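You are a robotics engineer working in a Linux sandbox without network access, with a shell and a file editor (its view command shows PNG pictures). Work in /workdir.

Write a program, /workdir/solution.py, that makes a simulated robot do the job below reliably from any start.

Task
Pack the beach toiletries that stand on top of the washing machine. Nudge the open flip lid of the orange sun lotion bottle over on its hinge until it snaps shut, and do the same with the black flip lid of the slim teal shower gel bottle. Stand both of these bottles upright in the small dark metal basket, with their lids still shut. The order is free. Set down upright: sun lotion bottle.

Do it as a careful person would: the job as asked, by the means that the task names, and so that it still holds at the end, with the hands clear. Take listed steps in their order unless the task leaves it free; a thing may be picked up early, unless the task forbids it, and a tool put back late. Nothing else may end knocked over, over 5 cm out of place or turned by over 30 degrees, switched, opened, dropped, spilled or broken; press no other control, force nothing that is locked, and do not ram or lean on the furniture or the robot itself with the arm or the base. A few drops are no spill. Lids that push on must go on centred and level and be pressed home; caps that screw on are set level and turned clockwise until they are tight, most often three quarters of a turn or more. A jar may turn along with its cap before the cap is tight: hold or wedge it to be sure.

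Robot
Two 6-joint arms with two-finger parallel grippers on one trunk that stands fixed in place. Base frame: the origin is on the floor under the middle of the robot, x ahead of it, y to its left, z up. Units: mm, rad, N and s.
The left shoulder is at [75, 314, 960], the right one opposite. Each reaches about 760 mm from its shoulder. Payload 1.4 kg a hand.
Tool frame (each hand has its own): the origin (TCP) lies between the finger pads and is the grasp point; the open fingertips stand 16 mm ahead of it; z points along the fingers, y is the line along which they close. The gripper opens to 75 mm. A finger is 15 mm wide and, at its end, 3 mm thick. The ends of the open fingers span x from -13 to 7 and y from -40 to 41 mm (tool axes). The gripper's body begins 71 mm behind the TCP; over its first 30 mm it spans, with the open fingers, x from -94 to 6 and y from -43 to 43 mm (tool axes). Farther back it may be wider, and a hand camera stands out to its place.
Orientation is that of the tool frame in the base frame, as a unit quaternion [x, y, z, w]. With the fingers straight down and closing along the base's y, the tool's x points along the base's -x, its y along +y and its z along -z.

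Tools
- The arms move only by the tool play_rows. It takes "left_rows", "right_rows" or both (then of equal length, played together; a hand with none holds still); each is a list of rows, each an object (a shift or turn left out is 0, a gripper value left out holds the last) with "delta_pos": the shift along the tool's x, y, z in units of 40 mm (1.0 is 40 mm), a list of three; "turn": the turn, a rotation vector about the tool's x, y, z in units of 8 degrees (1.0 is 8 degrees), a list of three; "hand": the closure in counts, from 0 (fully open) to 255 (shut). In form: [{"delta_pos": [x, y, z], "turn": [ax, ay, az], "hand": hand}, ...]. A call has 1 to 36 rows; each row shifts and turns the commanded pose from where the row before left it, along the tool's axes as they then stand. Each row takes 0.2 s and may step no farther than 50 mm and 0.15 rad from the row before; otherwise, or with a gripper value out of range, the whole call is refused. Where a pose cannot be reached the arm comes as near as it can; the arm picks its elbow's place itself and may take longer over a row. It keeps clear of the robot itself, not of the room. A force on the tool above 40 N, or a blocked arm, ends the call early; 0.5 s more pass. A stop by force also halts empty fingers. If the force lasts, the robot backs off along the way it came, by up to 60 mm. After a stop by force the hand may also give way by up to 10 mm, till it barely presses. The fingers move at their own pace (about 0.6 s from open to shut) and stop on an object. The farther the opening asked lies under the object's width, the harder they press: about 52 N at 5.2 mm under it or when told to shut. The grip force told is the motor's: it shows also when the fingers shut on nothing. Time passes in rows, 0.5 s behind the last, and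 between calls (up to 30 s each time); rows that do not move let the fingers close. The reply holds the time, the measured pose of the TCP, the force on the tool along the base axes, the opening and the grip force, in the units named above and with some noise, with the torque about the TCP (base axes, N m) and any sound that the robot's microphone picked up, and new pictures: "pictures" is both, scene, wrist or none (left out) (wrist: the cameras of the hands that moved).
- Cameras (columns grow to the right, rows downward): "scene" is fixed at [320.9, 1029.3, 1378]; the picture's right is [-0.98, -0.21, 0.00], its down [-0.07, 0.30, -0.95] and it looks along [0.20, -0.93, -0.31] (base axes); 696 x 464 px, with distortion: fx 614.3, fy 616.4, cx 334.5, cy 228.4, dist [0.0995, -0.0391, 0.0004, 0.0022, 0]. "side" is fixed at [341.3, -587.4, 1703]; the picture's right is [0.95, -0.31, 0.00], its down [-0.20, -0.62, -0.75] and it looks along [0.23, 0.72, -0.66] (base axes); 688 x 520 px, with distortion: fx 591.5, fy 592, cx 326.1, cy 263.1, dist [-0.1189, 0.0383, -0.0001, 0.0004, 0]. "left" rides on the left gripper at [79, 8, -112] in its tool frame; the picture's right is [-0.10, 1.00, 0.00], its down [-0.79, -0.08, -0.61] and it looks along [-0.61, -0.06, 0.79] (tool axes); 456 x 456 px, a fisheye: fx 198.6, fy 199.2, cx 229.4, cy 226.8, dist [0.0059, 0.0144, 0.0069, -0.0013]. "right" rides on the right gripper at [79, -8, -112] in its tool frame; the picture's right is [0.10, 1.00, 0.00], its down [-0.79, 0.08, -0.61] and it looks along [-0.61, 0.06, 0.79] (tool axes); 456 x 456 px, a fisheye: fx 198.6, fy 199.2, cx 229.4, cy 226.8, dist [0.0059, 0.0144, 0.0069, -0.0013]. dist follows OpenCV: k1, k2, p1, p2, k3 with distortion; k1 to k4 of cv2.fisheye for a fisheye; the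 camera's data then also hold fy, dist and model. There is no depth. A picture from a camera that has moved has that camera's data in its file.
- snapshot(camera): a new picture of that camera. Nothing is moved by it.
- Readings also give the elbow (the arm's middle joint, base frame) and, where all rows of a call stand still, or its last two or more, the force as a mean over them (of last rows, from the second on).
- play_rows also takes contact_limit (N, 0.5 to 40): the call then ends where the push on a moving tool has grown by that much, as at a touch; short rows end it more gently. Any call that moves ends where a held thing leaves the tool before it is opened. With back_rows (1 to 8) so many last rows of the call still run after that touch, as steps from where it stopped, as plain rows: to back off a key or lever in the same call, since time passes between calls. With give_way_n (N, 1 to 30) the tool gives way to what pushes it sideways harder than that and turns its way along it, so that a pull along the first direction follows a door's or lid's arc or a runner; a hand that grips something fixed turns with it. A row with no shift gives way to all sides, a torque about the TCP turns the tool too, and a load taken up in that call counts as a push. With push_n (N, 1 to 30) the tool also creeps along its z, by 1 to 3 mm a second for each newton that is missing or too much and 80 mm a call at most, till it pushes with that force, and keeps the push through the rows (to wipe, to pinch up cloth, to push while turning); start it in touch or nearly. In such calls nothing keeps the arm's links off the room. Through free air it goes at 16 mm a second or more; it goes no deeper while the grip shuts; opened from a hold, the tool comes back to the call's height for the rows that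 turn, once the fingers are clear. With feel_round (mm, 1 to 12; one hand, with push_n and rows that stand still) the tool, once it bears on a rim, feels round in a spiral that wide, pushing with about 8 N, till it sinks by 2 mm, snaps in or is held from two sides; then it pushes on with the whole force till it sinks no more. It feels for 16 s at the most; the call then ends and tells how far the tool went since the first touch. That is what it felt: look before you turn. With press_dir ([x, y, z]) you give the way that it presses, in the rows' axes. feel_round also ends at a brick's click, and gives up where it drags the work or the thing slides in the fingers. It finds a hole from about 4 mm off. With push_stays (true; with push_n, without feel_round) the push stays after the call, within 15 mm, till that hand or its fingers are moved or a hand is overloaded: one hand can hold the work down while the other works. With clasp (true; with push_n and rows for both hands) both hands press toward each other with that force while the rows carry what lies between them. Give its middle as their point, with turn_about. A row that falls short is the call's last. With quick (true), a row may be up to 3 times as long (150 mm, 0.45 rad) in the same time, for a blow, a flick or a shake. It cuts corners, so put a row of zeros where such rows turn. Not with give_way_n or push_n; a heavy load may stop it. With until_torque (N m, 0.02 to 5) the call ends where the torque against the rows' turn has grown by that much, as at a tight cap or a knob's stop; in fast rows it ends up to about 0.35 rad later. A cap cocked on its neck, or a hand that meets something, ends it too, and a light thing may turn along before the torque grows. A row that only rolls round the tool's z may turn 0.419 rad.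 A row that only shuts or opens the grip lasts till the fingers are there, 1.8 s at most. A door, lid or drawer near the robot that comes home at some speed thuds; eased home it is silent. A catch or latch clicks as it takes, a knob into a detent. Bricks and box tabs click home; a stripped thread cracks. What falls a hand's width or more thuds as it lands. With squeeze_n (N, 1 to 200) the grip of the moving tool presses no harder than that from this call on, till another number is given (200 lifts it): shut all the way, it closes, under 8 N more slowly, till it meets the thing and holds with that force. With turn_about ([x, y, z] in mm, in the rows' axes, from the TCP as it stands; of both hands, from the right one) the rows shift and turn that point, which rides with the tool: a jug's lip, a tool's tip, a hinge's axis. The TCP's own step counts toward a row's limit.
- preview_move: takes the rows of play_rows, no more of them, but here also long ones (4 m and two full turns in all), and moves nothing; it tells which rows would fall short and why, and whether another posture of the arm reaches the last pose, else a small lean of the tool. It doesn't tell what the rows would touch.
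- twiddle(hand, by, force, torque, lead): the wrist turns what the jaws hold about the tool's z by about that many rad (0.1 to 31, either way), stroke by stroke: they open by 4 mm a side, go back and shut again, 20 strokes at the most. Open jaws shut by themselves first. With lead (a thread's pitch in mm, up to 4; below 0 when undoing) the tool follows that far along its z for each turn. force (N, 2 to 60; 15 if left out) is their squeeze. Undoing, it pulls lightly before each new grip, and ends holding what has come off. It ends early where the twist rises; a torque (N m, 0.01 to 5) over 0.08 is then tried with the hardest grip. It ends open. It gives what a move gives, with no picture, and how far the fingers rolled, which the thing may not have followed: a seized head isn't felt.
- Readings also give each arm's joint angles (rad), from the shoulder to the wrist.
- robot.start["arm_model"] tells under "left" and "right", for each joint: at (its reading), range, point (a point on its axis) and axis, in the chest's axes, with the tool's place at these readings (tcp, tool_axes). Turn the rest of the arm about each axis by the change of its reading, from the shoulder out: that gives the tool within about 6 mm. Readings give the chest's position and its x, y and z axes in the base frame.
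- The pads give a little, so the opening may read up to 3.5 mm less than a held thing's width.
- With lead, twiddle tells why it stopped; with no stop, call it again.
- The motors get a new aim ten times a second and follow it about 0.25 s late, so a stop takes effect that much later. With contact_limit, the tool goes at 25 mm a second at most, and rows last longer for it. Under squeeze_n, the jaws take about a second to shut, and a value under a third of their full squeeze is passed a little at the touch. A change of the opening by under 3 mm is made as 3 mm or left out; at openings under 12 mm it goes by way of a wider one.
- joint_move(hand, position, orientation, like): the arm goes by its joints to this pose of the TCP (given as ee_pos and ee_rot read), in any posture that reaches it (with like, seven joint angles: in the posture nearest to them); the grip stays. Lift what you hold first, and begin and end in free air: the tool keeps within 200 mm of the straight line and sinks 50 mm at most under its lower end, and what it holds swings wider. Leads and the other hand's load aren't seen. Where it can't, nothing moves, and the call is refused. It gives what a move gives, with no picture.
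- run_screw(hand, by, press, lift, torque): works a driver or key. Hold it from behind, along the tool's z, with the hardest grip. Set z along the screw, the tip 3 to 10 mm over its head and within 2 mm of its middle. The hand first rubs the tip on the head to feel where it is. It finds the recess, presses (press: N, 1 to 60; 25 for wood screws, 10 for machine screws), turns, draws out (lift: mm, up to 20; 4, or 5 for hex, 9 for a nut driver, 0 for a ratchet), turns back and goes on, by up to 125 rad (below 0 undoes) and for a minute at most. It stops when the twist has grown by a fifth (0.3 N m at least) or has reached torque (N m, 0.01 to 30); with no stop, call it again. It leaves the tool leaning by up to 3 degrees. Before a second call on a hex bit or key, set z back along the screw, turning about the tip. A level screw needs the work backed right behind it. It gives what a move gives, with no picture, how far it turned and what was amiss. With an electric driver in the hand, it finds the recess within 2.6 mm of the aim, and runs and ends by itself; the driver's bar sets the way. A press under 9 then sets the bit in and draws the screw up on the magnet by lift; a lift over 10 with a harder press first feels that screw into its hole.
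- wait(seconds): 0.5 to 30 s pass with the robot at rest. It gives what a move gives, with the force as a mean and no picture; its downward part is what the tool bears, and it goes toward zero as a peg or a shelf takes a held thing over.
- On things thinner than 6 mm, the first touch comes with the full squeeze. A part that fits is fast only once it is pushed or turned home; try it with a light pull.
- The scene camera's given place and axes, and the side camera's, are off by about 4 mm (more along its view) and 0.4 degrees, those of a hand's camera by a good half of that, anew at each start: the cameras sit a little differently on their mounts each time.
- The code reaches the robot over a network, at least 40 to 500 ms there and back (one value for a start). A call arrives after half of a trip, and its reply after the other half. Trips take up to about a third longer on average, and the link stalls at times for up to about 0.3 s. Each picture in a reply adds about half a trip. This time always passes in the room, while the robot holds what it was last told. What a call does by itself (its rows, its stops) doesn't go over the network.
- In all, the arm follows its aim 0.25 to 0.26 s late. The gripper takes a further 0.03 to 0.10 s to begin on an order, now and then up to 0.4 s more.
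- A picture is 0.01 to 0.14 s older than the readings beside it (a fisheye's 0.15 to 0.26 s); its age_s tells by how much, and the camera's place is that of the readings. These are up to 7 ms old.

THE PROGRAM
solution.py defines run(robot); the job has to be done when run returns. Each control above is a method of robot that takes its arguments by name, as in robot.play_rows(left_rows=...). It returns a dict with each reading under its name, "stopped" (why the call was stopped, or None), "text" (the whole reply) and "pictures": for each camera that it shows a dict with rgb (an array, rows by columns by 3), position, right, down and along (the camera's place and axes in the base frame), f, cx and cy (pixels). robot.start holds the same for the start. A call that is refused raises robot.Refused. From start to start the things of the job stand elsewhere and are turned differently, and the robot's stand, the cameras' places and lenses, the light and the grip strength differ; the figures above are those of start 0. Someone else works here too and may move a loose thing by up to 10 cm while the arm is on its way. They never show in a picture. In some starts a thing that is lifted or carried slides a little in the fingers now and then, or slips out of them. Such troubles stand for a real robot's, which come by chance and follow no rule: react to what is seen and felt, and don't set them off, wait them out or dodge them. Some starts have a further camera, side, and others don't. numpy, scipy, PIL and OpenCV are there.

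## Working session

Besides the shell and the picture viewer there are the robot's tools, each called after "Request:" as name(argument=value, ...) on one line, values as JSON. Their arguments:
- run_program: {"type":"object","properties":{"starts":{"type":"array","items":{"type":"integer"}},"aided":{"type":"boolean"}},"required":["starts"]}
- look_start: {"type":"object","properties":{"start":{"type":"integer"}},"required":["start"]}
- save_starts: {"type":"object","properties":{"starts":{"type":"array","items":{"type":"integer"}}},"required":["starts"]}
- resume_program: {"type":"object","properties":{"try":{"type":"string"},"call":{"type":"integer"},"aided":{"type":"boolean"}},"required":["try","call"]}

Start 0 reads:
time: 0.0
left_ee_pos: [298.5, 568.7, 887.5]
left_ee_rot: [-0.002, 1.0, 0.009, 0.003]
left_contact_force: [-0.4, 0.8, 0.9]
left_wrist_torque: [0.01, -0.01, -0.01]
left_gripper_width: 75.0
left_grasp_force: 0.1
left_joint angles: [-0.757, 0.483, 0.0, 1.592, 1.051, 1.578, -0.754]
left_elbow: [164.0, 398.0, 1194.0]
right_ee_pos: [397.0, -299.6, 884.1]
right_ee_rot: [-0.002, 1.0, 0.003, -0.001]
right_contact_force: [-0.6, -0.5, -0.5]
right_wrist_torque: [0.01, 0.0, 0.03]
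right_gripper_width: 75.0
right_grasp_force: 0.1
right_joint angles: [0.0, 0.469, 0.0, 1.628, 1.047, 1.566, -0.005]
right_elbow: [199.1, -299.9, 1195.9]
chest position: [0.0, 0.1, 960.1]
chest axes: [[1.0, 0.0, 0.0], [0.0, 1.0, 0.0], [0.0, 0.0, 1.0]]
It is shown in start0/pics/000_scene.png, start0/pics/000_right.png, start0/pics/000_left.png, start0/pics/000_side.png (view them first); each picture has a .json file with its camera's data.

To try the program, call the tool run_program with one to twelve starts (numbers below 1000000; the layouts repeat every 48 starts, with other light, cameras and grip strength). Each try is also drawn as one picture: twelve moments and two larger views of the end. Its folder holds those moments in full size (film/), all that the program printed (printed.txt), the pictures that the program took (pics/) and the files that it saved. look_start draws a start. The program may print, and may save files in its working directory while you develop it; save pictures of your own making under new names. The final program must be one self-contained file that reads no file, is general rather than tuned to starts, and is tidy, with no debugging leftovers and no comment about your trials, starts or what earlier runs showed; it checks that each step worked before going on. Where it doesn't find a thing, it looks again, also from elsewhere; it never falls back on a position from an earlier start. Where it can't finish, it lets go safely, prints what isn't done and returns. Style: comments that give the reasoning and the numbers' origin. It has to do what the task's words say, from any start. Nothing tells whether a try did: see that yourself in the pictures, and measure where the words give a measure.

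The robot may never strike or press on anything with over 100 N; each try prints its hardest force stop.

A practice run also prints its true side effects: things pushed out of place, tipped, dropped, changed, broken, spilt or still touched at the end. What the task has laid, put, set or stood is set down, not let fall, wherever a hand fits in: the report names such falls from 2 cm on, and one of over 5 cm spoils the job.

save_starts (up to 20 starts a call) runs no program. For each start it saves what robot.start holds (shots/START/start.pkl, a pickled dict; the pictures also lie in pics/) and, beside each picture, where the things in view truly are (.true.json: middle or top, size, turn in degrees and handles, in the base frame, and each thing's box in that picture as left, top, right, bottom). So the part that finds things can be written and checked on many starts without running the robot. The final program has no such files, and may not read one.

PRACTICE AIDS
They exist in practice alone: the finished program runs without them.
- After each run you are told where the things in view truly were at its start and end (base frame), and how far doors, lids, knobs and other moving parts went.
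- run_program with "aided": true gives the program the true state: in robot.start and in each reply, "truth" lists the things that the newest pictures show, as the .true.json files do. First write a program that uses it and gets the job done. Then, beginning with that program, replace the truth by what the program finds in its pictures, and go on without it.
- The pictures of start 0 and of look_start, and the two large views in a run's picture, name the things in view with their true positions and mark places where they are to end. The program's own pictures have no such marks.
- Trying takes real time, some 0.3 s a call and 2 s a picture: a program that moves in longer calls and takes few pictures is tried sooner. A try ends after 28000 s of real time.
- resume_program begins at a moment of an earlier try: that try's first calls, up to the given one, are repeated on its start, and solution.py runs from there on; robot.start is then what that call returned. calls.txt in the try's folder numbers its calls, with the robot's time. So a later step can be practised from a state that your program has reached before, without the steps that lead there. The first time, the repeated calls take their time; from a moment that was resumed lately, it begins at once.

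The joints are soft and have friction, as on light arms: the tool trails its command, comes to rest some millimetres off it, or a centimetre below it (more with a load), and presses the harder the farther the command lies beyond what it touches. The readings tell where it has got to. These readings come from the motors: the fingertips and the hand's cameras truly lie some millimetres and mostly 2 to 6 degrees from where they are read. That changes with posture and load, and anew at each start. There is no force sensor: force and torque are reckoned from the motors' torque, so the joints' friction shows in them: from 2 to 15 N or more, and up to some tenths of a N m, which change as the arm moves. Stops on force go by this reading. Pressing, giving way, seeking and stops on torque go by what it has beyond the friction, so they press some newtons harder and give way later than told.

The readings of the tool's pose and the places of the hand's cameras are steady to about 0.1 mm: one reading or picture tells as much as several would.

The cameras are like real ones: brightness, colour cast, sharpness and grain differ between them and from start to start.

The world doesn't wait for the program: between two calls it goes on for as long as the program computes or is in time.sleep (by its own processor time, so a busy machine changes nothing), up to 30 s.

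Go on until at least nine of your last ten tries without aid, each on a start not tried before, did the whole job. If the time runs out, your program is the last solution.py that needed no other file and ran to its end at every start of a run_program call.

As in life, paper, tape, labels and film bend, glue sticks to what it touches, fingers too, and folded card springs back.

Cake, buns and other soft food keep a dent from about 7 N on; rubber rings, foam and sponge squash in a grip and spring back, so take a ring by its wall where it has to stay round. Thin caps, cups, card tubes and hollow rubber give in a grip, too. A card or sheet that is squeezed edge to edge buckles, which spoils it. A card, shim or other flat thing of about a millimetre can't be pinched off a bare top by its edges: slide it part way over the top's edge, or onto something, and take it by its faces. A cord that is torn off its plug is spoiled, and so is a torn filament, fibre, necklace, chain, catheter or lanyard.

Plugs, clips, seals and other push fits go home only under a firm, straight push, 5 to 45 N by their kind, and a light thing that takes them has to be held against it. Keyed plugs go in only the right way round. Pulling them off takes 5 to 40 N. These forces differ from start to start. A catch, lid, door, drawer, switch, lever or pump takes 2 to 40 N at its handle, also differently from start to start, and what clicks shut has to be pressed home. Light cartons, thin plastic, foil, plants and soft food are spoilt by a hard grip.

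```bash
cd /workdir; ls -laR . | head -50; for f in start0/pics/*.json; do echo $f; cat $f; echo; done; nproc; free -g; python3 -V; pip list 2>/dev/null | head -80
```

```text
.:
total 16
drwxr-xr-x  4 agent agent 4096 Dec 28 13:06 .
drwxr-xr-x 22 root  root  4096 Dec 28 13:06 ..
drwxr-xr-x  2 agent agent 4096 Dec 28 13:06 pics
drwxr-xr-x  3 agent agent 4096 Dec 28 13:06 start0

./pics:
total 8
drwxr-xr-x 2 agent agent 4096 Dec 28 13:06 .
drwxr-xr-x 4 agent agent 4096 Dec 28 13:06 ..

./start0:
total 12
drwxr-xr-x 3 agent agent 4096 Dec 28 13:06 .
drwxr-xr-x 4 agent agent 4096 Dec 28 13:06 ..
drwxr-xr-x 2 agent agent 4096 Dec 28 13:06 pics

./start0/pics:
total 1692
drwxr-xr-x 2 agent agent   4096 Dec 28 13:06 .
drwxr-xr-x 3 agent agent   4096 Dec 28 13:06 ..
-rw-r--r-- 1 agent agent    272 Jan  1  1970 000_left.json
-rw-r--r-- 1 agent agent 277543 Jan  1  1970 000_left.png
-rw-r--r-- 1 agent agent    271 Jan  1  1970 000_right.json
-rw-r--r-- 1 agent agent 341048 Jan  1  1970 000_right.png
-rw-r--r-- 1 agent agent    275 Jan  1  1970 000_scene.json
-rw-r--r-- 1 agent agent 509926 Jan  1  1970 000_scene.png
-rw-r--r-- 1 agent agent    275 Jan  1  1970 000_side.json
-rw-r--r-- 1 agent agent 572060 Jan  1  1970 000_side.png
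start0/pics/000_left.json
{"position": [218.0, 573.9, 999.3], "right": [0.0936, 0.9955, 0.0171], "down": [0.7835, -0.0843, 0.6157], "along": [0.6143, -0.0442, -0.7878], "f": 198.6, "cx": 229.4, "cy": 226.8, "fy": 199.2, "dist": [0.0059, 0.0144, 0.0069, -0.0013], "model": "fisheye", "age_s": 0.197}
start0/pics/000_right.json
{"position": [317.9, -307.8, 995.5], "right": [-0.1021, 0.9948, 0.0052], "down": [0.7878, 0.0777, 0.611], "along": [0.6074, 0.0665, -0.7916], "f": 198.6, "cx": 229.4, "cy": 226.8, "fy": 199.2, "dist": [0.0059, 0.0144, 0.0069, -0.0013], "model": "fisheye", "age_s": 0.257}
start0/pics/000_scene.json
{"position": [320.9, 1029.3, 1378.0], "right": [-0.9773, -0.2119, 0.0], "down": [-0.0657, 0.303, -0.9507], "along": [0.2015, -0.9291, -0.3101], "f": 614.3, "cx": 334.5, "cy": 228.4, "fy": 616.4, "dist": [0.0995, -0.0391, 0.0004, 0.0022, 0], "model": "radial", "age_s": 0.072}
start0/pics/000_side.json
{"position": [341.3, -587.4, 1703.0], "right": [0.9506, -0.3104, 0.0], "down": [-0.2036, -0.6236, -0.7548], "along": [0.2343, 0.7175, -0.656], "f": 591.5, "cx": 326.1, "cy": 263.1, "fy": 592.0, "dist": [-0.1189, 0.0383, -0.0001, 0.0004, 0], "model": "radial", "age_s": 0.052}
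2
               total        used        free      shared  buff/cache   available
Mem:               3           0           3           0           0           3
Swap:              0           0           0
Python 3.13.15
```

View /workdir/start0/pics/000_scene.png

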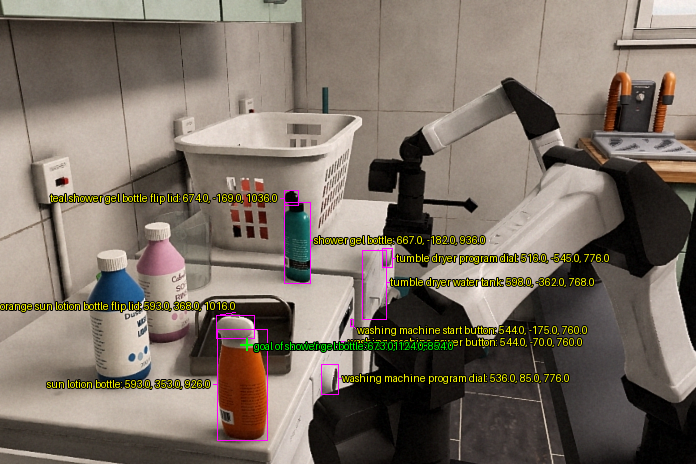

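View /workdir/start0/pics/000_side.png

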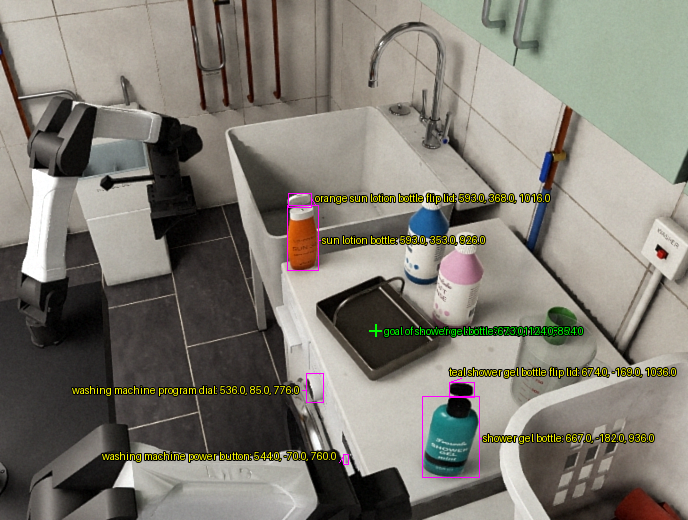

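View /workdir/start0/pics/000_left.png

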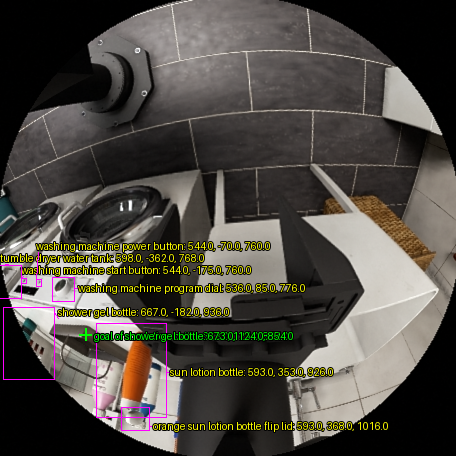

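View /workdir/start0/pics/000_right.png

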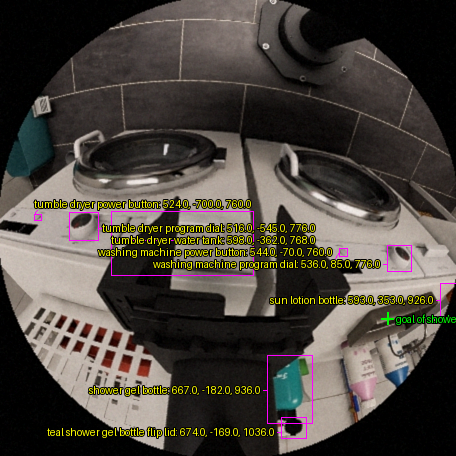

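Request:
save_starts(starts=[0,1,2,3,4,5,6,7,8,9,10,11,12,13,14,15,16,17,18,19])

```text
shots/0: start.pkl, pics/000_scene.true.json, pics/000_right.true.json, pics/000_left.true.json, pics/000_side.true.json
shots/1: start.pkl, pics/000_scene.true.json, pics/000_right.true.json, pics/000_left.true.json, pics/000_side.true.json
shots/2: start.pkl, pics/000_scene.true.json, pics/000_right.true.json, pics/000_left.true.json, pics/000_side.true.json
shots/3: start.pkl, pics/000_scene.true.json, pics/000_right.true.json, pics/000_left.true.json, pics/000_side.true.json
shots/4: start.pkl, pics/000_scene.true.json, pics/000_right.true.json, pics/000_left.true.json, pics/000_side.true.json
shots/5: start.pkl, pics/000_scene.true.json, pics/000_right.true.json, pics/000_left.true.json, pics/000_side.true.json
shots/6: start.pkl, pics/000_scene.true.json, pics/000_right.true.json, pics/000_left.true.json, pics/000_side.true.json
shots/7: start.pkl, pics/000_scene.true.json, pics/000_right.true.json, pics/000_left.true.json, pics/000_side.true.json
shots/8: start.pkl, pics/000_scene.true.json, pics/000_right.true.json, pics/000_left.true.json, pics/000_side.true.json
shots/9: start.pkl, pics/000_scene.true.json, pics/000_right.true.json, pics/000_left.true.json, pics/000_side.true.json
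shots/10: start.pkl, pics/000_scene.true.json, pics/000_right.true.json, pics/000_left.true.json, pics/000_side.true.json
shots/11: start.pkl, pics/000_scene.true.json, pics/000_right.true.json, pics/000_left.true.json, pics/000_side.true.json
shots/12: start.pkl, pics/000_scene.true.json, pics/000_right.true.json, pics/000_left.true.json, pics/000_side.true.json
shots/13: start.pkl, pics/000_scene.true.json, pics/000_right.true.json, pics/000_left.true.json, pics/000_side.true.json
shots/14: start.pkl, pics/000_scene.true.json, pics/000_right.true.json, pics/000_left.true.json, pics/000_side.true.json
shots/15: start.pkl, pics/000_scene.true.json, pics/000_right.true.json, pics/000_left.true.json, pics/000_side.true.json
shots/16: start.pkl, pics/000_scene.true.json, pics/000_right.true.json, pics/000_left.true.json, pics/000_side.true.json
shots/17: start.pkl, pics/000_scene.true.json, pics/000_right.true.json, pics/000_left.true.json, pics/000_side.true.json
shots/18: start.pkl, pics/000_scene.true.json, pics/000_right.true.json, pics/000_left.true.json, pics/000_side.true.json
shots/19: start.pkl, pics/000_scene.true.json, pics/000_right.true.json, pics/000_left.true.json, pics/000_side.true.json
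```

```bash
cd /workdir; ls -R shots/0; cat shots/0/pics/000_scene.true.json; echo; cat shots/0/pics/000_side.true.json; python3 -c "
import pickle,pprint
s=pickle.load(open('shots/0/start.pkl','rb'))
for k,v in s.items():
    if k=='pictures':
        for c,p in v.items(): print(c,{a:(b if a!='rgb' else b.shape) for a,b in p.items()})
    else: print(k); pprint.pprint(v,width=160)
"; python3 -c "import cv2,scipy,numpy;print(cv2.__version__,scipy.__version__,numpy.__version__)"; python3 -c "import matplotlib; print(matplotlib.__version__)"; python3 -c "import torch"; python3 -c "import sklearn"; which gcc g++ cc
```

```text
shots/0:
pics
start.pkl

shots/0/pics:
000_left.json
000_left.png
000_left.true.json
000_right.json
000_right.png
000_right.true.json
000_scene.json
000_scene.png
000_scene.true.json
000_side.json
000_side.png
000_side.true.json
{"time_s": 0.0, "things": [{"name": "orange sun lotion bottle flip lid", "centre": [593.0, 368.0, 1016.0], "handles": [[593.0, 365.0, 1030.0]], "moves": "turns", "axis": [-1.0, -0.03, 0.0], "pivot": [593.0, 366.0, 1002.0], "now": 80.0, "shut_open": [0.0, 150.0], "box": [216, 315, 254, 338]}, {"name": "teal shower gel bottle flip lid", "centre": [674.0, -169.0, 1036.0], "handles": [[672.0, -172.0, 1050.0]], "moves": "turns", "axis": [-0.88, 0.47, 0.0], "pivot": [673.0, -171.0, 1022.0], "now": 80.0, "shut_open": [0.0, 150.0], "box": [284, 190, 298, 205]}, {"name": "sun lotion bottle", "centre": [593.0, 353.0, 926.0], "size": [66.0, 36.0, 152.0], "yaw": 2.0, "tilt": 0, "foot_top_z": [850.0, 1001.0], "box": [217, 329, 267, 440]}, {"name": "top basket", "top": [673.0, 124.0, 854.0], "size": [154.0, 194.0], "yaw": -166.0}, {"name": "shower gel bottle", "centre": [667.0, -182.0, 936.0], "size": [66.0, 36.0, 172.0], "yaw": -28.0, "tilt":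 0, "foot_top_z": [850.0, 1022.0], "box": [284, 202, 310, 283]}, {"name": "washing machine start button", "centre": [544.0, -175.0, 760.0], "handles": [[542.0, -175.0, 760.0]], "moves": "slides", "axis": [1.0, 0.0, 0.0], "now": -0.0, "shut_open": [0.0, 2.0], "box": [350, 319, 353, 326]}, {"name": "tumble dryer water tank", "centre": [598.0, -362.0, 768.0], "handles": [[502.0, -360.0, 751.0]], "moves": "slides", "axis": [-1.0, 0.0, 0.0], "now": 0.0, "shut_open": [0.0, 200.0], "box": [362, 250, 386, 319]}, {"name": "tumble dryer program dial", "centre": [516.0, -545.0, 776.0], "handles": [[514.0, -545.0, 776.0]], "moves": "turns", "axis": [1.0, 0.0, 0.0], "pivot": [526.0, -545.0, 776.0], "now": 0.0, "shut_open": [0.0, 315.0], "box": [382, 248, 392, 267]}, {"name": "washing machine power button", "centre": [544.0, -70.0, 760.0], "handles": [[542.0, -70.0, 760.0]], "moves": "slides", "axis": [1.0, 0.0, 0.0], "now": -0.0, "shut_open": [0.0, 2.0], "box": [340, 341, 344, 349]}, {"name": "washing machine program dial", "centre": [536.0, 85.0, 776.0], "handles": [[534.0, 85.0, 776.0]], "moves": "turns", "axis": [1.0, 0.0, 0.0], "pivot": [546.0, 85.0, 776.0], "now": 0.0, "shut_open": [0.0, 315.0], "box": [321, 364, 338, 394]}, {"name": "tumble dryer power button", "centre": [524.0, -700.0, 760.0], "handles": [[522.0, -700.0, 760.0]], "moves": "slides", "axis": [1.0, 0.0, 0.0], "now": -0.0, "shut_open": [0.0, 2.0]}]}
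{"time_s": 0.0, "things": [{"name": "orange sun lotion bottle flip lid", "centre": [593.0, 368.0, 1016.0], "handles": [[593.0, 365.0, 1030.0]], "moves": "turns", "axis": [-1.0, -0.03, 0.0], "pivot": [593.0, 366.0, 1002.0], "now": 80.0, "shut_open": [0.0, 150.0], "box": [288, 193, 311, 207]}, {"name": "teal shower gel bottle flip lid", "centre": [674.0, -169.0, 1036.0], "handles": [[672.0, -172.0, 1050.0]], "moves": "turns", "axis": [-0.88, 0.47, 0.0], "pivot": [673.0, -171.0, 1022.0], "now": 80.0, "shut_open": [0.0, 150.0], "box": [449, 382, 474, 397]}, {"name": "sun lotion bottle", "centre": [593.0, 353.0, 926.0], "size": [66.0, 36.0, 152.0], "yaw": 2.0, "tilt": 0, "foot_top_z": [850.0, 1001.0], "box": [287, 205, 318, 270]}, {"name": "top basket", "top": [673.0, 124.0, 854.0], "size": [154.0, 194.0], "yaw": -166.0}, {"name": "shower gel bottle", "centre": [667.0, -182.0, 936.0], "size": [66.0, 36.0, 172.0], "yaw": -28.0, "tilt": 0, "foot_top_z": [850.0, 1022.0], "box": [422, 396, 479, 477]}, {"name": "washing machine start button", "centre": [544.0, -175.0, 760.0], "handles": [[542.0, -175.0, 760.0]], "moves": "slides", "axis": [1.0, 0.0, 0.0], "now": -0.0, "shut_open": [0.0, 2.0]}, {"name": "tumble dryer water tank", "centre": [598.0, -362.0, 768.0], "handles": [[502.0, -360.0, 751.0]], "moves": "slides", "axis": [-1.0, 0.0, 0.0], "now": 0.0, "shut_open": [0.0, 200.0]}, {"name": "tumble dryer program dial", "centre": [516.0, -545.0, 776.0], "handles": [[514.0, -545.0, 776.0]], "moves": "turns", "axis": [1.0, 0.0, 0.0], "pivot": [526.0, -545.0, 776.0], "now": 0.0, "shut_open": [0.0, 315.0]}, {"name": "washing machine power button", "centre": [544.0, -70.0, 760.0], "handles": [[542.0, -70.0, 760.0]], "moves": "slides", "axis": [1.0, 0.0, 0.0], "now": -0.0, "shut_open": [0.0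, 2.0], "box": [343, 454, 348, 464]}, {"name": "washing machine program dial", "centre": [536.0, 85.0, 776.0], "handles": [[534.0, 85.0, 776.0]], "moves": "turns", "axis": [1.0, 0.0, 0.0], "pivot": [546.0, 85.0, 776.0], "now": 0.0, "shut_open": [0.0, 315.0], "box": [306, 373, 323, 402]}, {"name": "tumble dryer power button", "centre": [524.0, -700.0, 760.0], "handles": [[522.0, -700.0, 760.0]], "moves": "slides", "axis": [1.0, 0.0, 0.0], "now": -0.0, "shut_open": [0.0, 2.0]}]}stopped
None
text
('time: 0.0\n'
 'left_ee_pos: [298.5, 568.7, 887.5]\n'
 'left_ee_rot: [-0.002, 1.0, 0.009, 0.003]\n'
 'left_contact_force: [-0.4, 0.8, 0.9]\n'
 'left_wrist_torque: [0.01, -0.01, -0.01]\n'
 'left_gripper_width: 75.0\n'
 'left_grasp_force: 0.1\n'
 'left_joint angles: [-0.757, 0.483, 0.0, 1.592, 1.051, 1.578, -0.754]\n'
 'left_elbow: [164.0, 398.0, 1194.0]\n'
 'right_ee_pos: [397.0, -299.6, 884.1]\n'
 'right_ee_rot: [-0.002, 1.0, 0.003, -0.001]\n'
 'right_contact_force: [-0.6, -0.5, -0.5]\n'
 'right_wrist_torque: [0.01, 0.0, 0.03]\n'
 'right_gripper_width: 75.0\n'
 'right_grasp_force: 0.1\n'
 'right_joint angles: [0.0, 0.469, 0.0, 1.628, 1.047, 1.566, -0.005]\n'
 'right_elbow: [199.1, -299.9, 1195.9]\n'
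 'chest position: [0.0, 0.1, 960.1]\n'
 'chest axes: [[1.0, 0.0, 0.0], [0.0, 1.0, 0.0], [0.0, 0.0, 1.0]]')
time
0.0
left_ee_pos
[298.5, 568.7, 887.5]
left_ee_rot
[-0.002, 1.0, 0.009, 0.003]
left_contact_force
[-0.4, 0.8, 0.9]
left_wrist_torque
[0.01, -0.01, -0.01]
left_gripper_width
75.0
left_grasp_force
0.1
left_joint angles
[-0.757, 0.483, 0.0, 1.592, 1.051, 1.578, -0.754]
left_elbow
[164.0, 398.0, 1194.0]
right_ee_pos
[397.0, -299.6, 884.1]
right_ee_rot
[-0.002, 1.0, 0.003, -0.001]
right_contact_force
[-0.6, -0.5, -0.5]
right_wrist_torque
[0.01, 0.0, 0.03]
right_gripper_width
75.0
right_grasp_force
0.1
right_joint angles
[0.0, 0.469, 0.0, 1.628, 1.047, 1.566, -0.005]
right_elbow
[199.1, -299.9, 1195.9]
chest position
[0.0, 0.1, 960.1]
chest axes
[[1.0, 0.0, 0.0], [0.0, 1.0, 0.0], [0.0, 0.0, 1.0]]
scene {'position': array([ 320.9, 1029.3, 1378. ]), 'right': array([-0.9773, -0.2119,  0.    ]), 'down': array([-0.0657,  0.303 , -0.9507]), 'along': array([ 0.2015, -0.9291, -0.3101]), 'f': 614.3, 'cx': 334.5, 'cy': 228.4, 'fy': 616.4, 'dist': array([ 0.0995, -0.0391,  0.0004,  0.0022,  0.    ]), 'model': 'radial', 'age_s': 0.072, 'rgb': (464, 696, 3)}
right {'position': array([ 317.9, -307.8,  995.5]), 'right': array([-0.1021,  0.9948,  0.0052]), 'down': array([0.7878, 0.0777, 0.611 ]), 'along': array([ 0.6074,  0.0665, -0.7916]), 'f': 198.6, 'cx': 229.4, 'cy': 226.8, 'fy': 199.2, 'dist': array([ 0.0059,  0.0144,  0.0069, -0.0013]), 'model': 'fisheye', 'age_s': 0.257, 'rgb': (456, 456, 3)}
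left {'position': array([218. , 573.9, 999.3]), 'right': array([0.0936, 0.9955, 0.0171]), 'down': array([ 0.7835, -0.0843,  0.6157]), 'along': array([ 0.6143, -0.0442, -0.7878]), 'f': 198.6, 'cx': 229.4, 'cy': 226.8, 'fy': 199.2, 'dist': array([ 0.0059,  0.0144,  0.0069, -0.0013]), 'model': 'fisheye', 'age_s': 0.197, 'rgb': (456, 456, 3)}
side {'position': array([ 341.3, -587.4, 1703. ]), 'right': array([ 0.9506, -0.3104,  0.    ]), 'down': array([-0.2036, -0.6236, -0.7548]), 'along': array([ 0.2343,  0.7175, -0.656 ]), 'f': 591.5, 'cx': 326.1, 'cy': 263.1, 'fy': 592.0, 'dist': array([-1.189e-01,  3.830e-02, -1.000e-04,  4.000e-04,  0.000e+00]), 'model': 'radial', 'age_s': 0.052, 'rgb': (520, 688, 3)}
arm_model
{'left': {'at': [-0.75695, 0.48328, 0.0, 1.59157, 1.05069, 1.57865, -0.75433],
          'axis': [[0.0, 0.0, -1.0],
                   [-0.6868, 0.7269, 0.0],
                   [0.0, 0.0, 0.0],
                   [-0.6868, 0.7269, 0.0],
                   [-0.6868, 0.7269, 0.0],
                   [0.7268, 0.6867, 0.016],
                   [-0.0063, -0.0167, 0.9998]],
          'point': [[60.0, 300.0, -40.9],
                    [74.6, 313.7, 0.0],
                    [74.6, 313.7, 0.0],
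                    [163.7, 398.0, 233.8],
                    [340.7, 565.2, 168.0],
                    [370.3, 593.2, 94.6],
                    [341.8, 566.6, 58.7]],
          'range': [[-2.58309, 3.01942], [-1.53589, 2.05949], [0.0, 0.0], [0.03491, 3.05433], [-1.53589, 1.53589], [0.03491, 3.10669], [-2.05949, 2.05949]],
          'slides': [False, False, False, False, False, False, False],
          'tcp': [298.6, 568.7, -72.6],
          'tool_axes': [[-1.0, -0.0027, -0.0063], [-0.0028, 0.9999, 0.0167], [0.0063, 0.0167, -0.9998]]},
 'right': {'at': [-0.0007, 0.4688, 0.0, 1.62839, 1.04667, 1.56556, -0.00489],
           'axis': [[0.0, 0.0, 1.0],
                    [0.0008, 1.0, 0.0],
                    [0.0, 0.0, 0.0],
                    [0.0008, 1.0, 0.0],
                    [0.0008, 1.0, 0.0],
                    [-1.0, 0.0008, 0.0022],
                    [-0.0022, 0.0053, -1.0]],
           'point': [[60.0, -300.0, -40.9],
                     [80.0, -300.0, 0.0],
                     [80.0, -300.0, 0.0],
                     [199.3, -300.1, 235.5],
                     [441.3, -300.3, 164.3],
                     [480.6, -300.3, 90.2],
                     [441.0, -300.1, 55.0]],
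           'range': [[-2.58309, 3.01942], [-1.53589, 2.05949], [0.0, 0.0], [0.03491, 3.05433], [-1.53589, 1.53589], [0.03491, 3.10669], [-2.05949, 2.05949]],
           'slides': [False, False, False, False, False, False, False],
           'tcp': [396.7, -299.6, -75.9],
           'tool_axes': [[-1.0, -0.0041, 0.0022], [-0.0041, 1.0, 0.0053], [-0.0022, 0.0053, -1.0]]}}
4.12.0 1.16.1 2.3.5Traceback (most recent call last):
  File "<string>", line 1, in <module>
    import matplotlib; print(matplotlib.__version__)
    ^^^^^^^^^^^^^^^^^
ModuleNotFoundError: No module named 'matplotlib'
Traceback (most recent call last):
  File "<string>", line 1, in <module>
    import torch
ModuleNotFoundError: No module named 'torch'
Traceback (most recent call last):
  File "<string>", line 1, in <module>
    import sklearn
ModuleNotFoundError: No module named 'sklearn'
which: no gcc in (/usr/local/sbin:/usr/local/bin:/usr/sbin:/usr/bin:/sbin:/bin)
which: no g++ in (/usr/local/sbin:/usr/local/bin:/usr/sbin:/usr/bin:/sbin:/bin)
which: no cc in (/usr/local/sbin:/usr/local/bin:/usr/sbin:/usr/bin:/sbin:/bin)
```

Request:
save_starts(starts=[20,21,22,23,24,25,26,27,28,29,30,31,32,33,34,35])

```text
shots/20: start.pkl, pics/000_scene.true.json, pics/000_right.true.json, pics/000_left.true.json, pics/000_side.true.json
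shots/21: start.pkl, pics/000_scene.true.json, pics/000_right.true.json, pics/000_left.true.json, pics/000_side.true.json
shots/22: start.pkl, pics/000_scene.true.json, pics/000_right.true.json, pics/000_left.true.json, pics/000_side.true.json
shots/23: start.pkl, pics/000_scene.true.json, pics/000_right.true.json, pics/000_left.true.json, pics/000_side.true.json
shots/24: start.pkl, pics/000_scene.true.json, pics/000_right.true.json, pics/000_left.true.json, pics/000_side.true.json
shots/25: start.pkl, pics/000_scene.true.json, pics/000_right.true.json, pics/000_left.true.json, pics/000_side.true.json
shots/26: start.pkl, pics/000_scene.true.json, pics/000_right.true.json, pics/000_left.true.json, pics/000_side.true.json
shots/27: start.pkl, pics/000_scene.true.json, pics/000_right.true.json, pics/000_left.true.json, pics/000_side.true.json
shots/28: start.pkl, pics/000_scene.true.json, pics/000_right.true.json, pics/000_left.true.json, pics/000_side.true.json
shots/29: start.pkl, pics/000_scene.true.json, pics/000_right.true.json, pics/000_left.true.json, pics/000_side.true.json
shots/30: start.pkl, pics/000_scene.true.json, pics/000_right.true.json, pics/000_left.true.json, pics/000_side.true.json
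shots/31: start.pkl, pics/000_scene.true.json, pics/000_right.true.json, pics/000_left.true.json, pics/000_side.true.json
shots/32: start.pkl, pics/000_scene.true.json, pics/000_right.true.json, pics/000_left.true.json, pics/000_side.true.json
shots/33: start.pkl, pics/000_scene.true.json, pics/000_right.true.json, pics/000_left.true.json, pics/000_side.true.json
shots/34: start.pkl, pics/000_scene.true.json, pics/000_right.true.json, pics/000_left.true.json, pics/000_side.true.json
shots/35: start.pkl, pics/000_scene.true.json, pics/000_right.true.json, pics/000_left.true.json, pics/000_side.true.json
```

```bash
cd /workdir; mkdir -p dev; cat > dev/summ.py <<'E'
import pickle,json,glob,numpy as np
for s in range(36):
    st=pickle.load(open(f'shots/{s}/start.pkl','rb'))
    T={}
    for f in glob.glob(f'shots/{s}/pics/*.true.json'):
        for t in json.load(open(f))['things']: T[t['name']]=t
    o=T.get('sun lotion bottle');g=T.get('shower gel bottle');b=T.get('top basket');ol=T.get('orange sun lotion bottle flip lid');gl=T.get('teal shower gel bottle flip lid')
    print(s,list(st['pictures']).__len__(),'O',o['centre'],o['size'],o['yaw'],ol['now'],'| G',g['centre'],g['size'],g['yaw'],gl['now'],'| B',b['top'],b['size'],b['yaw'])
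for s in range(36):
    st=pickle.load(open(f'shots/{s}/start.pkl','rb'))
    P=st['pictures']
    print(s,P['scene']['position'],P['scene']['f'],P['scene']['rgb'].shape,P['side']['position'] if 'side' in P else None,st['left_ee_pos'],st['right_ee_pos'],st['chest position'],P['left']['f'],P['left']['rgb'].shape)
E
python3 dev/summ.py
cat > dev/mont.py <<'E'
import pickle,cv2,numpy as np,sys
cam=sys.argv[1]; ss=[int(a) for a in sys.argv[3:]]
ims=[]
for s in ss:
    st=pickle.load(open(f'shots/{s}/start.pkl','rb'))
    im=cv2.resize(st['pictures'][cam]['rgb'][:,:,::-1],(640,450))
    cv2.putText(im,str(s),(5,25),0,0.9,(0,255,255),2)
    ims.append(im)
while len(ims)%3: ims.append(ims[0]*0)
cv2.imwrite(sys.argv[2],np.vstack([np.hstack(ims[i:i+3]) for i in range(0,len(ims),3)]))
E
python3 dev/mont.py scene dev/m1.png 1 2 3 4 5 6 7 8 9;python3 dev/mont.py side dev/m2.png 1 2 3 4 5 6 7 8 9
```

```text
0 4 O [593.0, 353.0, 926.0] [66.0, 36.0, 152.0] 2.0 80.0 | G [667.0, -182.0, 936.0] [66.0, 36.0, 172.0] -28.0 80.0 | B [673.0, 124.0, 854.0] [154.0, 194.0] -166.0
1 4 O [521.0, 198.0, 926.0] [66.0, 36.0, 152.0] 82.0 80.0 | G [613.0, -286.0, 936.0] [66.0, 36.0, 172.0] -81.0 80.0 | B [603.0, -1.0, 854.0] [154.0, 194.0] 171.0
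2 4 O [682.0, 348.0, 926.0] [66.0, 36.0, 152.0] -174.0 80.0 | G [584.0, -135.0, 936.0] [66.0, 36.0, 172.0] 113.0 80.0 | B [592.0, 96.0, 854.0] [154.0, 194.0] -143.0
3 4 O [562.0, 295.0, 926.0] [66.0, 36.0, 152.0] 67.0 80.0 | G [517.0, -117.0, 936.0] [66.0, 36.0, 172.0] -93.0 80.0 | B [587.0, 99.0, 854.0] [154.0, 194.0] 112.0
4 4 O [599.0, 175.0, 926.0] [66.0, 36.0, 152.0] 173.0 80.0 | G [650.0, -156.0, 936.0] [66.0, 36.0, 172.0] -72.0 80.0 | B [596.0, 35.0, 854.0] [154.0, 194.0] -100.0
5 4 O [657.0, 276.0, 926.0] [66.0, 36.0, 152.0] -69.0 80.0 | G [538.0, -166.0, 936.0] [66.0, 36.0, 172.0] 150.0 80.0 | B [606.0, 47.0, 854.0] [154.0, 194.0] -165.0
6 4 O [668.0, 235.0, 926.0] [66.0, 36.0, 152.0] -55.0 80.0 | G [693.0, -189.0, 936.0] [66.0, 36.0, 172.0] 147.0 80.0 | B [590.0, 47.0, 854.0] [154.0, 194.0] 73.0
7 4 O [609.0, 174.0, 926.0] [66.0, 36.0, 152.0] -161.0 80.0 | G [622.0, -254.0, 936.0] [66.0, 36.0, 172.0] 173.0 80.0 | B [649.0, -31.0, 854.0] [154.0, 194.0] 32.0
8 4 O [674.0, 232.0, 926.0] [66.0, 36.0, 152.0] 21.0 80.0 | G [700.0, -161.0, 936.0] [66.0, 36.0, 172.0] -116.0 80.0 | B [590.0, 16.0, 854.0] [154.0, 194.0] 97.0
9 4 O [630.0, 337.0, 926.0] [66.0, 36.0, 152.0] 134.0 80.0 | G [709.0, -123.0, 936.0] [66.0, 36.0, 172.0] 73.0 80.0 | B [595.0, 124.0, 854.0] [154.0, 194.0] -107.0
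10 4 O [559.0, 328.0, 926.0] [66.0, 36.0, 152.0] -161.0 80.0 | G [596.0, -82.0, 936.0] [66.0, 36.0, 172.0] -41.0 80.0 | B [594.0, 137.0, 854.0] [154.0, 194.0] -86.0
11 4 O [600.0, 238.0, 926.0] [66.0, 36.0, 152.0] 16.0 80.0 | G [696.0, -225.0, 936.0] [66.0, 36.0, 172.0] -59.0 80.0 | B [592.0, 3.0, 854.0] [154.0, 194.0] 29.0
12 4 O [575.0, 204.0, 926.0] [66.0, 36.0, 152.0] 79.0 80.0 | G [631.0, -214.0, 936.0] [66.0, 36.0, 172.0] -106.0 80.0 | B [585.0, 41.0, 854.0] [154.0, 194.0] -80.0
13 4 O [700.0, 157.0, 926.0] [66.0, 36.0, 152.0] -88.0 80.0 | G [581.0, -216.0, 936.0] [66.0, 36.0, 172.0] -154.0 80.0 | B [695.0, -42.0, 854.0] [154.0, 194.0] -1.0
14 4 O [561.0, 248.0, 926.0] [66.0, 36.0, 152.0] -177.0 80.0 | G [537.0, -157.0, 936.0] [66.0, 36.0, 172.0] 127.0 80.0 | B [595.0, 27.0, 854.0] [154.0, 194.0] -151.0
15 4 O [528.0, 191.0, 926.0] [66.0, 36.0, 152.0] 80.0 80.0 | G [572.0, -148.0, 936.0] [66.0, 36.0, 172.0] 26.0 80.0 | B [584.0, 8.0, 854.0] [154.0, 194.0] 106.0
16 4 O [548.0, 161.0, 926.0] [66.0, 36.0, 152.0] -138.0 80.0 | G [521.0, -188.0, 936.0] [66.0, 36.0, 172.0] -112.0 80.0 | B [596.0, -34.0, 854.0] [154.0, 194.0] -85.0
17 4 O [723.0, 235.0, 926.0] [66.0, 36.0, 152.0] 105.0 80.0 | G [582.0, -160.0, 936.0] [66.0, 36.0, 172.0] -132.0 80.0 | B [660.0, 40.0, 854.0] [154.0, 194.0] -173.0
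18 4 O [582.0, 310.0, 926.0] [66.0, 36.0, 152.0] 70.0 80.0 | G [722.0, -113.0, 936.0] [66.0, 36.0, 172.0] -163.0 80.0 | B [626.0, 157.0, 854.0] [154.0, 194.0] -94.0
19 4 O [628.0, 201.0, 926.0] [66.0, 36.0, 152.0] -53.0 80.0 | G [581.0, -123.0, 936.0] [66.0, 36.0, 172.0] -132.0 80.0 | B [609.0, 41.0, 854.0] [154.0, 194.0] -98.0
20 4 O [736.0, 244.0, 926.0] [66.0, 36.0, 152.0] 167.0 80.0 | G [577.0, -252.0, 936.0] [66.0, 36.0, 172.0] -169.0 80.0 | B [592.0, -14.0, 854.0] [154.0, 194.0] -29.0
21 4 O [670.0, 190.0, 926.0] [66.0, 36.0, 152.0] 95.0 80.0 | G [625.0, -217.0, 936.0] [66.0, 36.0, 172.0] 96.0 80.0 | B [633.0, -31.0, 854.0] [154.0, 194.0] 102.0
22 4 O [680.0, 251.0, 926.0] [66.0, 36.0, 152.0] 139.0 80.0 | G [682.0, -208.0, 936.0] [66.0, 36.0, 172.0] 15.0 80.0 | B [604.0, 94.0, 854.0] [154.0, 194.0] 88.0
23 4 O [695.0, 214.0, 926.0] [66.0, 36.0, 152.0] -79.0 80.0 | G [640.0, -221.0, 936.0] [66.0, 36.0, 172.0] -96.0 80.0 | B [593.0, 11.0, 854.0] [154.0, 194.0] 151.0
24 4 O [697.0, 295.0, 926.0] [66.0, 36.0, 152.0] 148.0 80.0 | G [647.0, -236.0, 936.0] [66.0, 36.0, 172.0] 132.0 80.0 | B [651.0, 70.0, 854.0] [154.0, 194.0] 83.0
25 4 O [740.0, 249.0, 926.0] [66.0, 36.0, 152.0] -17.0 80.0 | G [671.0, -261.0, 936.0] [66.0, 36.0, 172.0] -44.0 80.0 | B [585.0, -34.0, 854.0] [154.0, 194.0] 29.0
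26 4 O [589.0, 128.0, 926.0] [66.0, 36.0, 152.0] -33.0 80.0 | G [660.0, -260.0, 936.0] [66.0, 36.0, 172.0] 142.0 80.0 | B [599.0, -29.0, 854.0] [154.0, 194.0] 89.0
27 4 O [564.0, 203.0, 926.0] [66.0, 36.0, 152.0] 62.0 80.0 | G [530.0, -183.0, 936.0] [66.0, 36.0, 172.0] -29.0 80.0 | B [618.0, -11.0, 854.0] [154.0, 194.0] 12.0
28 4 O [570.0, 273.0, 926.0] [66.0, 36.0, 152.0] -107.0 80.0 | G [687.0, -188.0, 936.0] [66.0, 36.0, 172.0] 17.0 80.0 | B [618.0, -50.0, 854.0] [154.0, 194.0] -93.0
29 4 O [526.0, 236.0, 926.0] [66.0, 36.0, 152.0] -61.0 80.0 | G [665.0, -184.0, 936.0] [66.0, 36.0, 172.0] -80.0 80.0 | B [597.0, 19.0, 854.0] [154.0, 194.0] 126.0
30 4 O [560.0, 241.0, 926.0] [66.0, 36.0, 152.0] -84.0 80.0 | G [680.0, -237.0, 936.0] [66.0, 36.0, 172.0] -13.0 80.0 | B [599.0, -61.0, 854.0] [154.0, 194.0] -15.0
31 4 O [730.0, 220.0, 926.0] [66.0, 36.0, 152.0] 102.0 80.0 | G [704.0, -173.0, 936.0] [66.0, 36.0, 172.0] -124.0 80.0 | B [645.0, 45.0, 854.0] [154.0, 194.0] -160.0
32 4 O [647.0, 214.0, 926.0] [66.0, 36.0, 152.0] -102.0 80.0 | G [653.0, -140.0, 936.0] [66.0, 36.0, 172.0] 175.0 80.0 | B [685.0, -21.0, 854.0] [154.0, 194.0] -90.0
33 4 O [542.0, 192.0, 926.0] [66.0, 36.0, 152.0] 143.0 80.0 | G [583.0, -117.0, 936.0] [66.0, 36.0, 172.0] 75.0 80.0 | B [614.0, 54.0, 854.0] [154.0, 194.0] -92.0
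34 4 O [738.0, 246.0, 926.0] [66.0, 36.0, 152.0] 177.0 80.0 | G [591.0, -282.0, 936.0] [66.0, 36.0, 172.0] -61.0 80.0 | B [611.0, -83.0, 854.0] [154.0, 194.0] 84.0
35 4 O [612.0, 310.0, 926.0] [66.0, 36.0, 152.0] -1.0 80.0 | G [710.0, -131.0, 936.0] [66.0, 36.0, 172.0] -86.0 80.0 | B [607.0, 107.0, 854.0] [154.0, 194.0] 104.0
0 [ 320.9 1029.3 1378. ] 614.3 (464, 696, 3) [ 341.3 -587.4 1703. ] [298.5, 568.7, 887.5] [397.0, -299.6, 884.1] [0.0, 0.1, 960.1] 198.6 (456, 456, 3)
1 [-316.9 -836.9 1334.7] 614.3 (464, 696, 3) [  34.9 -801.5 1822.2] [398.1, 300.0, 885.7] [399.1, -297.8, 884.1] [0.1, 0.1, 959.9] 198.6 (456, 456, 3)
2 [ 652.5 1162.1 1479.7] 614.3 (464, 696, 3) [ 326.3 -595.2 1614.2] [397.4, 300.4, 886.1] [397.0, -298.8, 884.5] [-0.1, 0.0, 960.0] 198.6 (456, 456, 3)
3 [ 567.7 1114.  1512.1] 614.3 (464, 696, 3) [-158.  1231.9 1861.6] [306.5, 300.9, 884.5] [397.3, -299.9, 884.3] [0.2, -0.0, 960.1] 198.6 (456, 456, 3)
4 [ 806.7  732.8 1334. ] 614.3 (464, 696, 3) [ 145.6 -739.1 1908.1] [397.4, 300.1, 884.5] [396.3, -301.1, 884.4] [0.0, 0.1, 959.8] 198.6 (456, 456, 3)
5 [ 556.1 1101.8 1514.3] 614.3 (464, 696, 3) [ 226.8 -508.7 1671.3] [398.0, 297.5, 885.3] [396.9, -302.5, 884.2] [-0.1, 0.1, 960.1] 198.6 (456, 456, 3)
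6 [ 789.   787.2 1274.6] 614.3 (464, 696, 3) [ 580.1 1400.  1833.4] [398.9, 301.5, 885.0] [396.9, -297.5, 884.1] [0.0, -0.1, 960.0] 198.6 (456, 456, 3)
7 [ 602.4  818.5 1261.1] 614.3 (464, 696, 3) [ 215.7  746.7 1935. ] [396.7, 300.0, 885.0] [393.7, -298.8, 884.3] [-0.1, -0.0, 960.0] 198.6 (456, 456, 3)
8 [ 814.6  794.2 1203.4] 607.1 (464, 696, 3) [ 415.8  822.7 1924.5] [399.2, 302.9, 895.6] [397.9, -302.9, 884.6] [0.1, -0.0, 959.9] 198.6 (456, 456, 3)
9 [ 253.4 1200.2 1258.1] 614.3 (464, 696, 3) [ 264.1 -655.7 1510.4] [393.7, 299.7, 893.1] [397.1, -302.9, 884.0] [-0.2, 0.1, 959.9] 198.6 (456, 456, 3)
10 [ 496.1  819.5 1360.2] 538.8 (464, 696, 3) [ 234.1 -616.2 1543.5] [308.1, 300.5, 885.1] [397.3, -298.8, 884.1] [-0.1, -0.1, 960.2] 198.6 (456, 456, 3)
11 [ 555.2  767.9 1391. ] 555.2 (464, 696, 3) [ 201.4 -524.  1620.7] [396.8, 300.2, 884.9] [396.1, -297.1, 883.8] [-0.1, 0.1, 960.1] 198.6 (456, 456, 3)
12 [ 499.1  785.1 1308.5] 609.6 (464, 696, 3) [ 324.  -661.4 1526.9] [398.3, 301.5, 885.6] [398.3, -303.1, 884.5] [0.1, 0.1, 960.0] 198.6 (456, 456, 3)
13 [ 917.2  723.2 1282.9] 614.3 (464, 696, 3) [  37.2  565.8 1980.5] [394.2, 301.2, 889.9] [397.8, -297.6, 884.3] [0.1, 0.1, 960.0] 198.6 (456, 456, 3)
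14 [ 845.6  689.6 1347.3] 587.5 (464, 696, 3) [  37.3 -621.2 1948.4] [396.6, 301.5, 884.7] [397.3, -299.6, 884.4] [0.1, 0.1, 959.9] 198.6 (456, 456, 3)
15 [ 819.6 1043.7 1455.4] 614.3 (464, 696, 3) [  80.6  393.  1660.9] [396.8, 300.3, 887.3] [398.4, -299.7, 885.7] [-0.1, -0.0, 960.0] 198.6 (456, 456, 3)
16 [ 643.1  744.3 1364.2] 614.3 (464, 696, 3) [ 233.2  417.  1727.4] [396.4, 300.7, 884.6] [393.6, -297.6, 884.2] [-0.0, -0.1, 959.9] 198.6 (456, 456, 3)
17 [ 889.2 1083.7 1375. ] 614.3 (464, 696, 3) [ 203.6  420.2 1705.2] [396.7, 297.8, 884.8] [396.8, -301.4, 884.3] [0.1, 0.1, 959.8] 198.6 (456, 456, 3)
18 [ 954.2 1336.7 1427. ] 614.3 (464, 696, 3) [  51.8  723.  1690.1] [290.8, 571.7, 888.9] [397.8, -302.1, 884.4] [0.2, -0.0, 960.0] 198.6 (456, 456, 3)
19 [ 768.   753.  1304.5] 605.2 (464, 696, 3) [ 475.4 -687.5 2024.1] [393.9, 300.8, 889.6] [398.3, -300.5, 885.4] [-0.1, -0.1, 959.9] 198.6 (456, 456, 3)
20 [ 736.7  786.1 1281.5] 584.4 (464, 696, 3) [ 174.1 1093.  2158.4] [393.7, 300.7, 892.6] [397.0, -302.8, 884.4] [-0.0, 0.1, 960.1] 198.6 (456, 456, 3)
21 [ 929.   740.5 1223. ] 614.3 (464, 696, 3) [ -90.2 1204.6 1884.3] [398.9, 301.0, 885.1] [396.8, -297.6, 884.0] [-0.1, 0.2, 960.1] 198.6 (456, 456, 3)
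22 [ 582.6  829.1 1207.9] 560.2 (464, 696, 3) [ 834.5 1171.1 2113.4] [398.3, 301.9, 884.9] [394.2, -302.5, 884.6] [0.0, -0.1, 960.0] 198.6 (456, 456, 3)
23 [ 590.7 1149.8 1366.4] 614.3 (464, 696, 3) [ 163.1 -588.1 1528.3] [396.9, 300.7, 884.9] [396.3, -302.7, 884.3] [-0.2, -0.1, 959.9] 198.6 (456, 456, 3)
24 [ 458.9  814.5 1355.1] 573.2 (464, 696, 3) [  60.6 -568.2 1999.1] [398.3, 298.1, 886.3] [397.1, -302.4, 884.1] [-0.2, 0.1, 960.0] 198.6 (456, 456, 3)
25 [ 673.8  781.2 1397.4] 548.8 (464, 696, 3) [ 225.2 -460.6 1692. ] [396.6, 299.1, 885.2] [397.2, -300.5, 884.6] [-0.2, -0.1, 959.9] 198.6 (456, 456, 3)
26 [ 756.6 1121.4 1321.6] 614.3 (464, 696, 3) [ 180.7 -796.4 1864.3] [393.5, 301.2, 889.2] [397.5, -297.8, 884.2] [-0.1, 0.1, 959.9] 198.6 (456, 456, 3)
27 [ 400.   752.8 1377.9] 586.7 (464, 696, 3) [  516.7 -1028.2  1626.2] [392.6, 300.1, 890.8] [396.0, -300.2, 884.3] [-0.1, -0.2, 960.0] 198.6 (456, 456, 3)
28 [ 692.1  785.6 1280.9] 581.5 (464, 696, 3) [ 631.1  734.4 1990.3] [396.9, 299.6, 884.5] [397.1, -301.2, 882.8] [0.1, 0.1, 960.1] 198.6 (456, 456, 3)
29 [ 846.7  688.5 1325.8] 614.3 (464, 696, 3) [ 199.6 -466.5 1678.5] [399.3, 298.5, 886.8] [397.6, -302.7, 884.4] [0.0, 0.2, 960.1] 198.6 (456, 456, 3)
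30 [  62.1 -669.9 1239.9] 491.9 (464, 696, 3) [ 329.8 -877.3 1828.3] [398.7, 299.9, 885.9] [397.8, -301.1, 884.4] [0.1, -0.1, 960.1] 198.6 (456, 456, 3)
31 [ 249.8 1079.6 1466.1] 614.3 (464, 696, 3) [-335.6  855.5 2064.1] [393.7, 298.7, 887.9] [397.0, -299.8, 884.4] [-0.1, 0.0, 960.2] 198.6 (456, 456, 3)
32 [ 921.8  726.4 1356.6] 614.3 (464, 696, 3) [ 202.1  591.9 1550.9] [398.0, 301.0, 886.0] [396.9, -300.2, 885.0] [0.1, -0.0, 960.0] 198.6 (456, 456, 3)
33 [ 566.8  780.9 1307.9] 614.3 (464, 696, 3) [  44.4 -780.4 1817.7] [398.1, 300.3, 886.0] [397.2, -302.4, 884.5] [0.1, 0.0, 960.1] 198.6 (456, 456, 3)
34 [ 694.9  778.8 1340. ] 555.1 (464, 696, 3) [ 299.5 -459.9 1740.5] [397.2, 300.4, 885.5] [397.6, -298.1, 884.4] [0.1, 0.0, 959.9] 198.6 (456, 456, 3)
35 [ 868.   781.7 1224.6] 575.1 (464, 696, 3) [  11.  -727.7 1845.1] [397.7, 302.1, 884.9] [396.8, -302.2, 884.1] [0.1, 0.0, 960.1] 198.6 (456, 456, 3)
```

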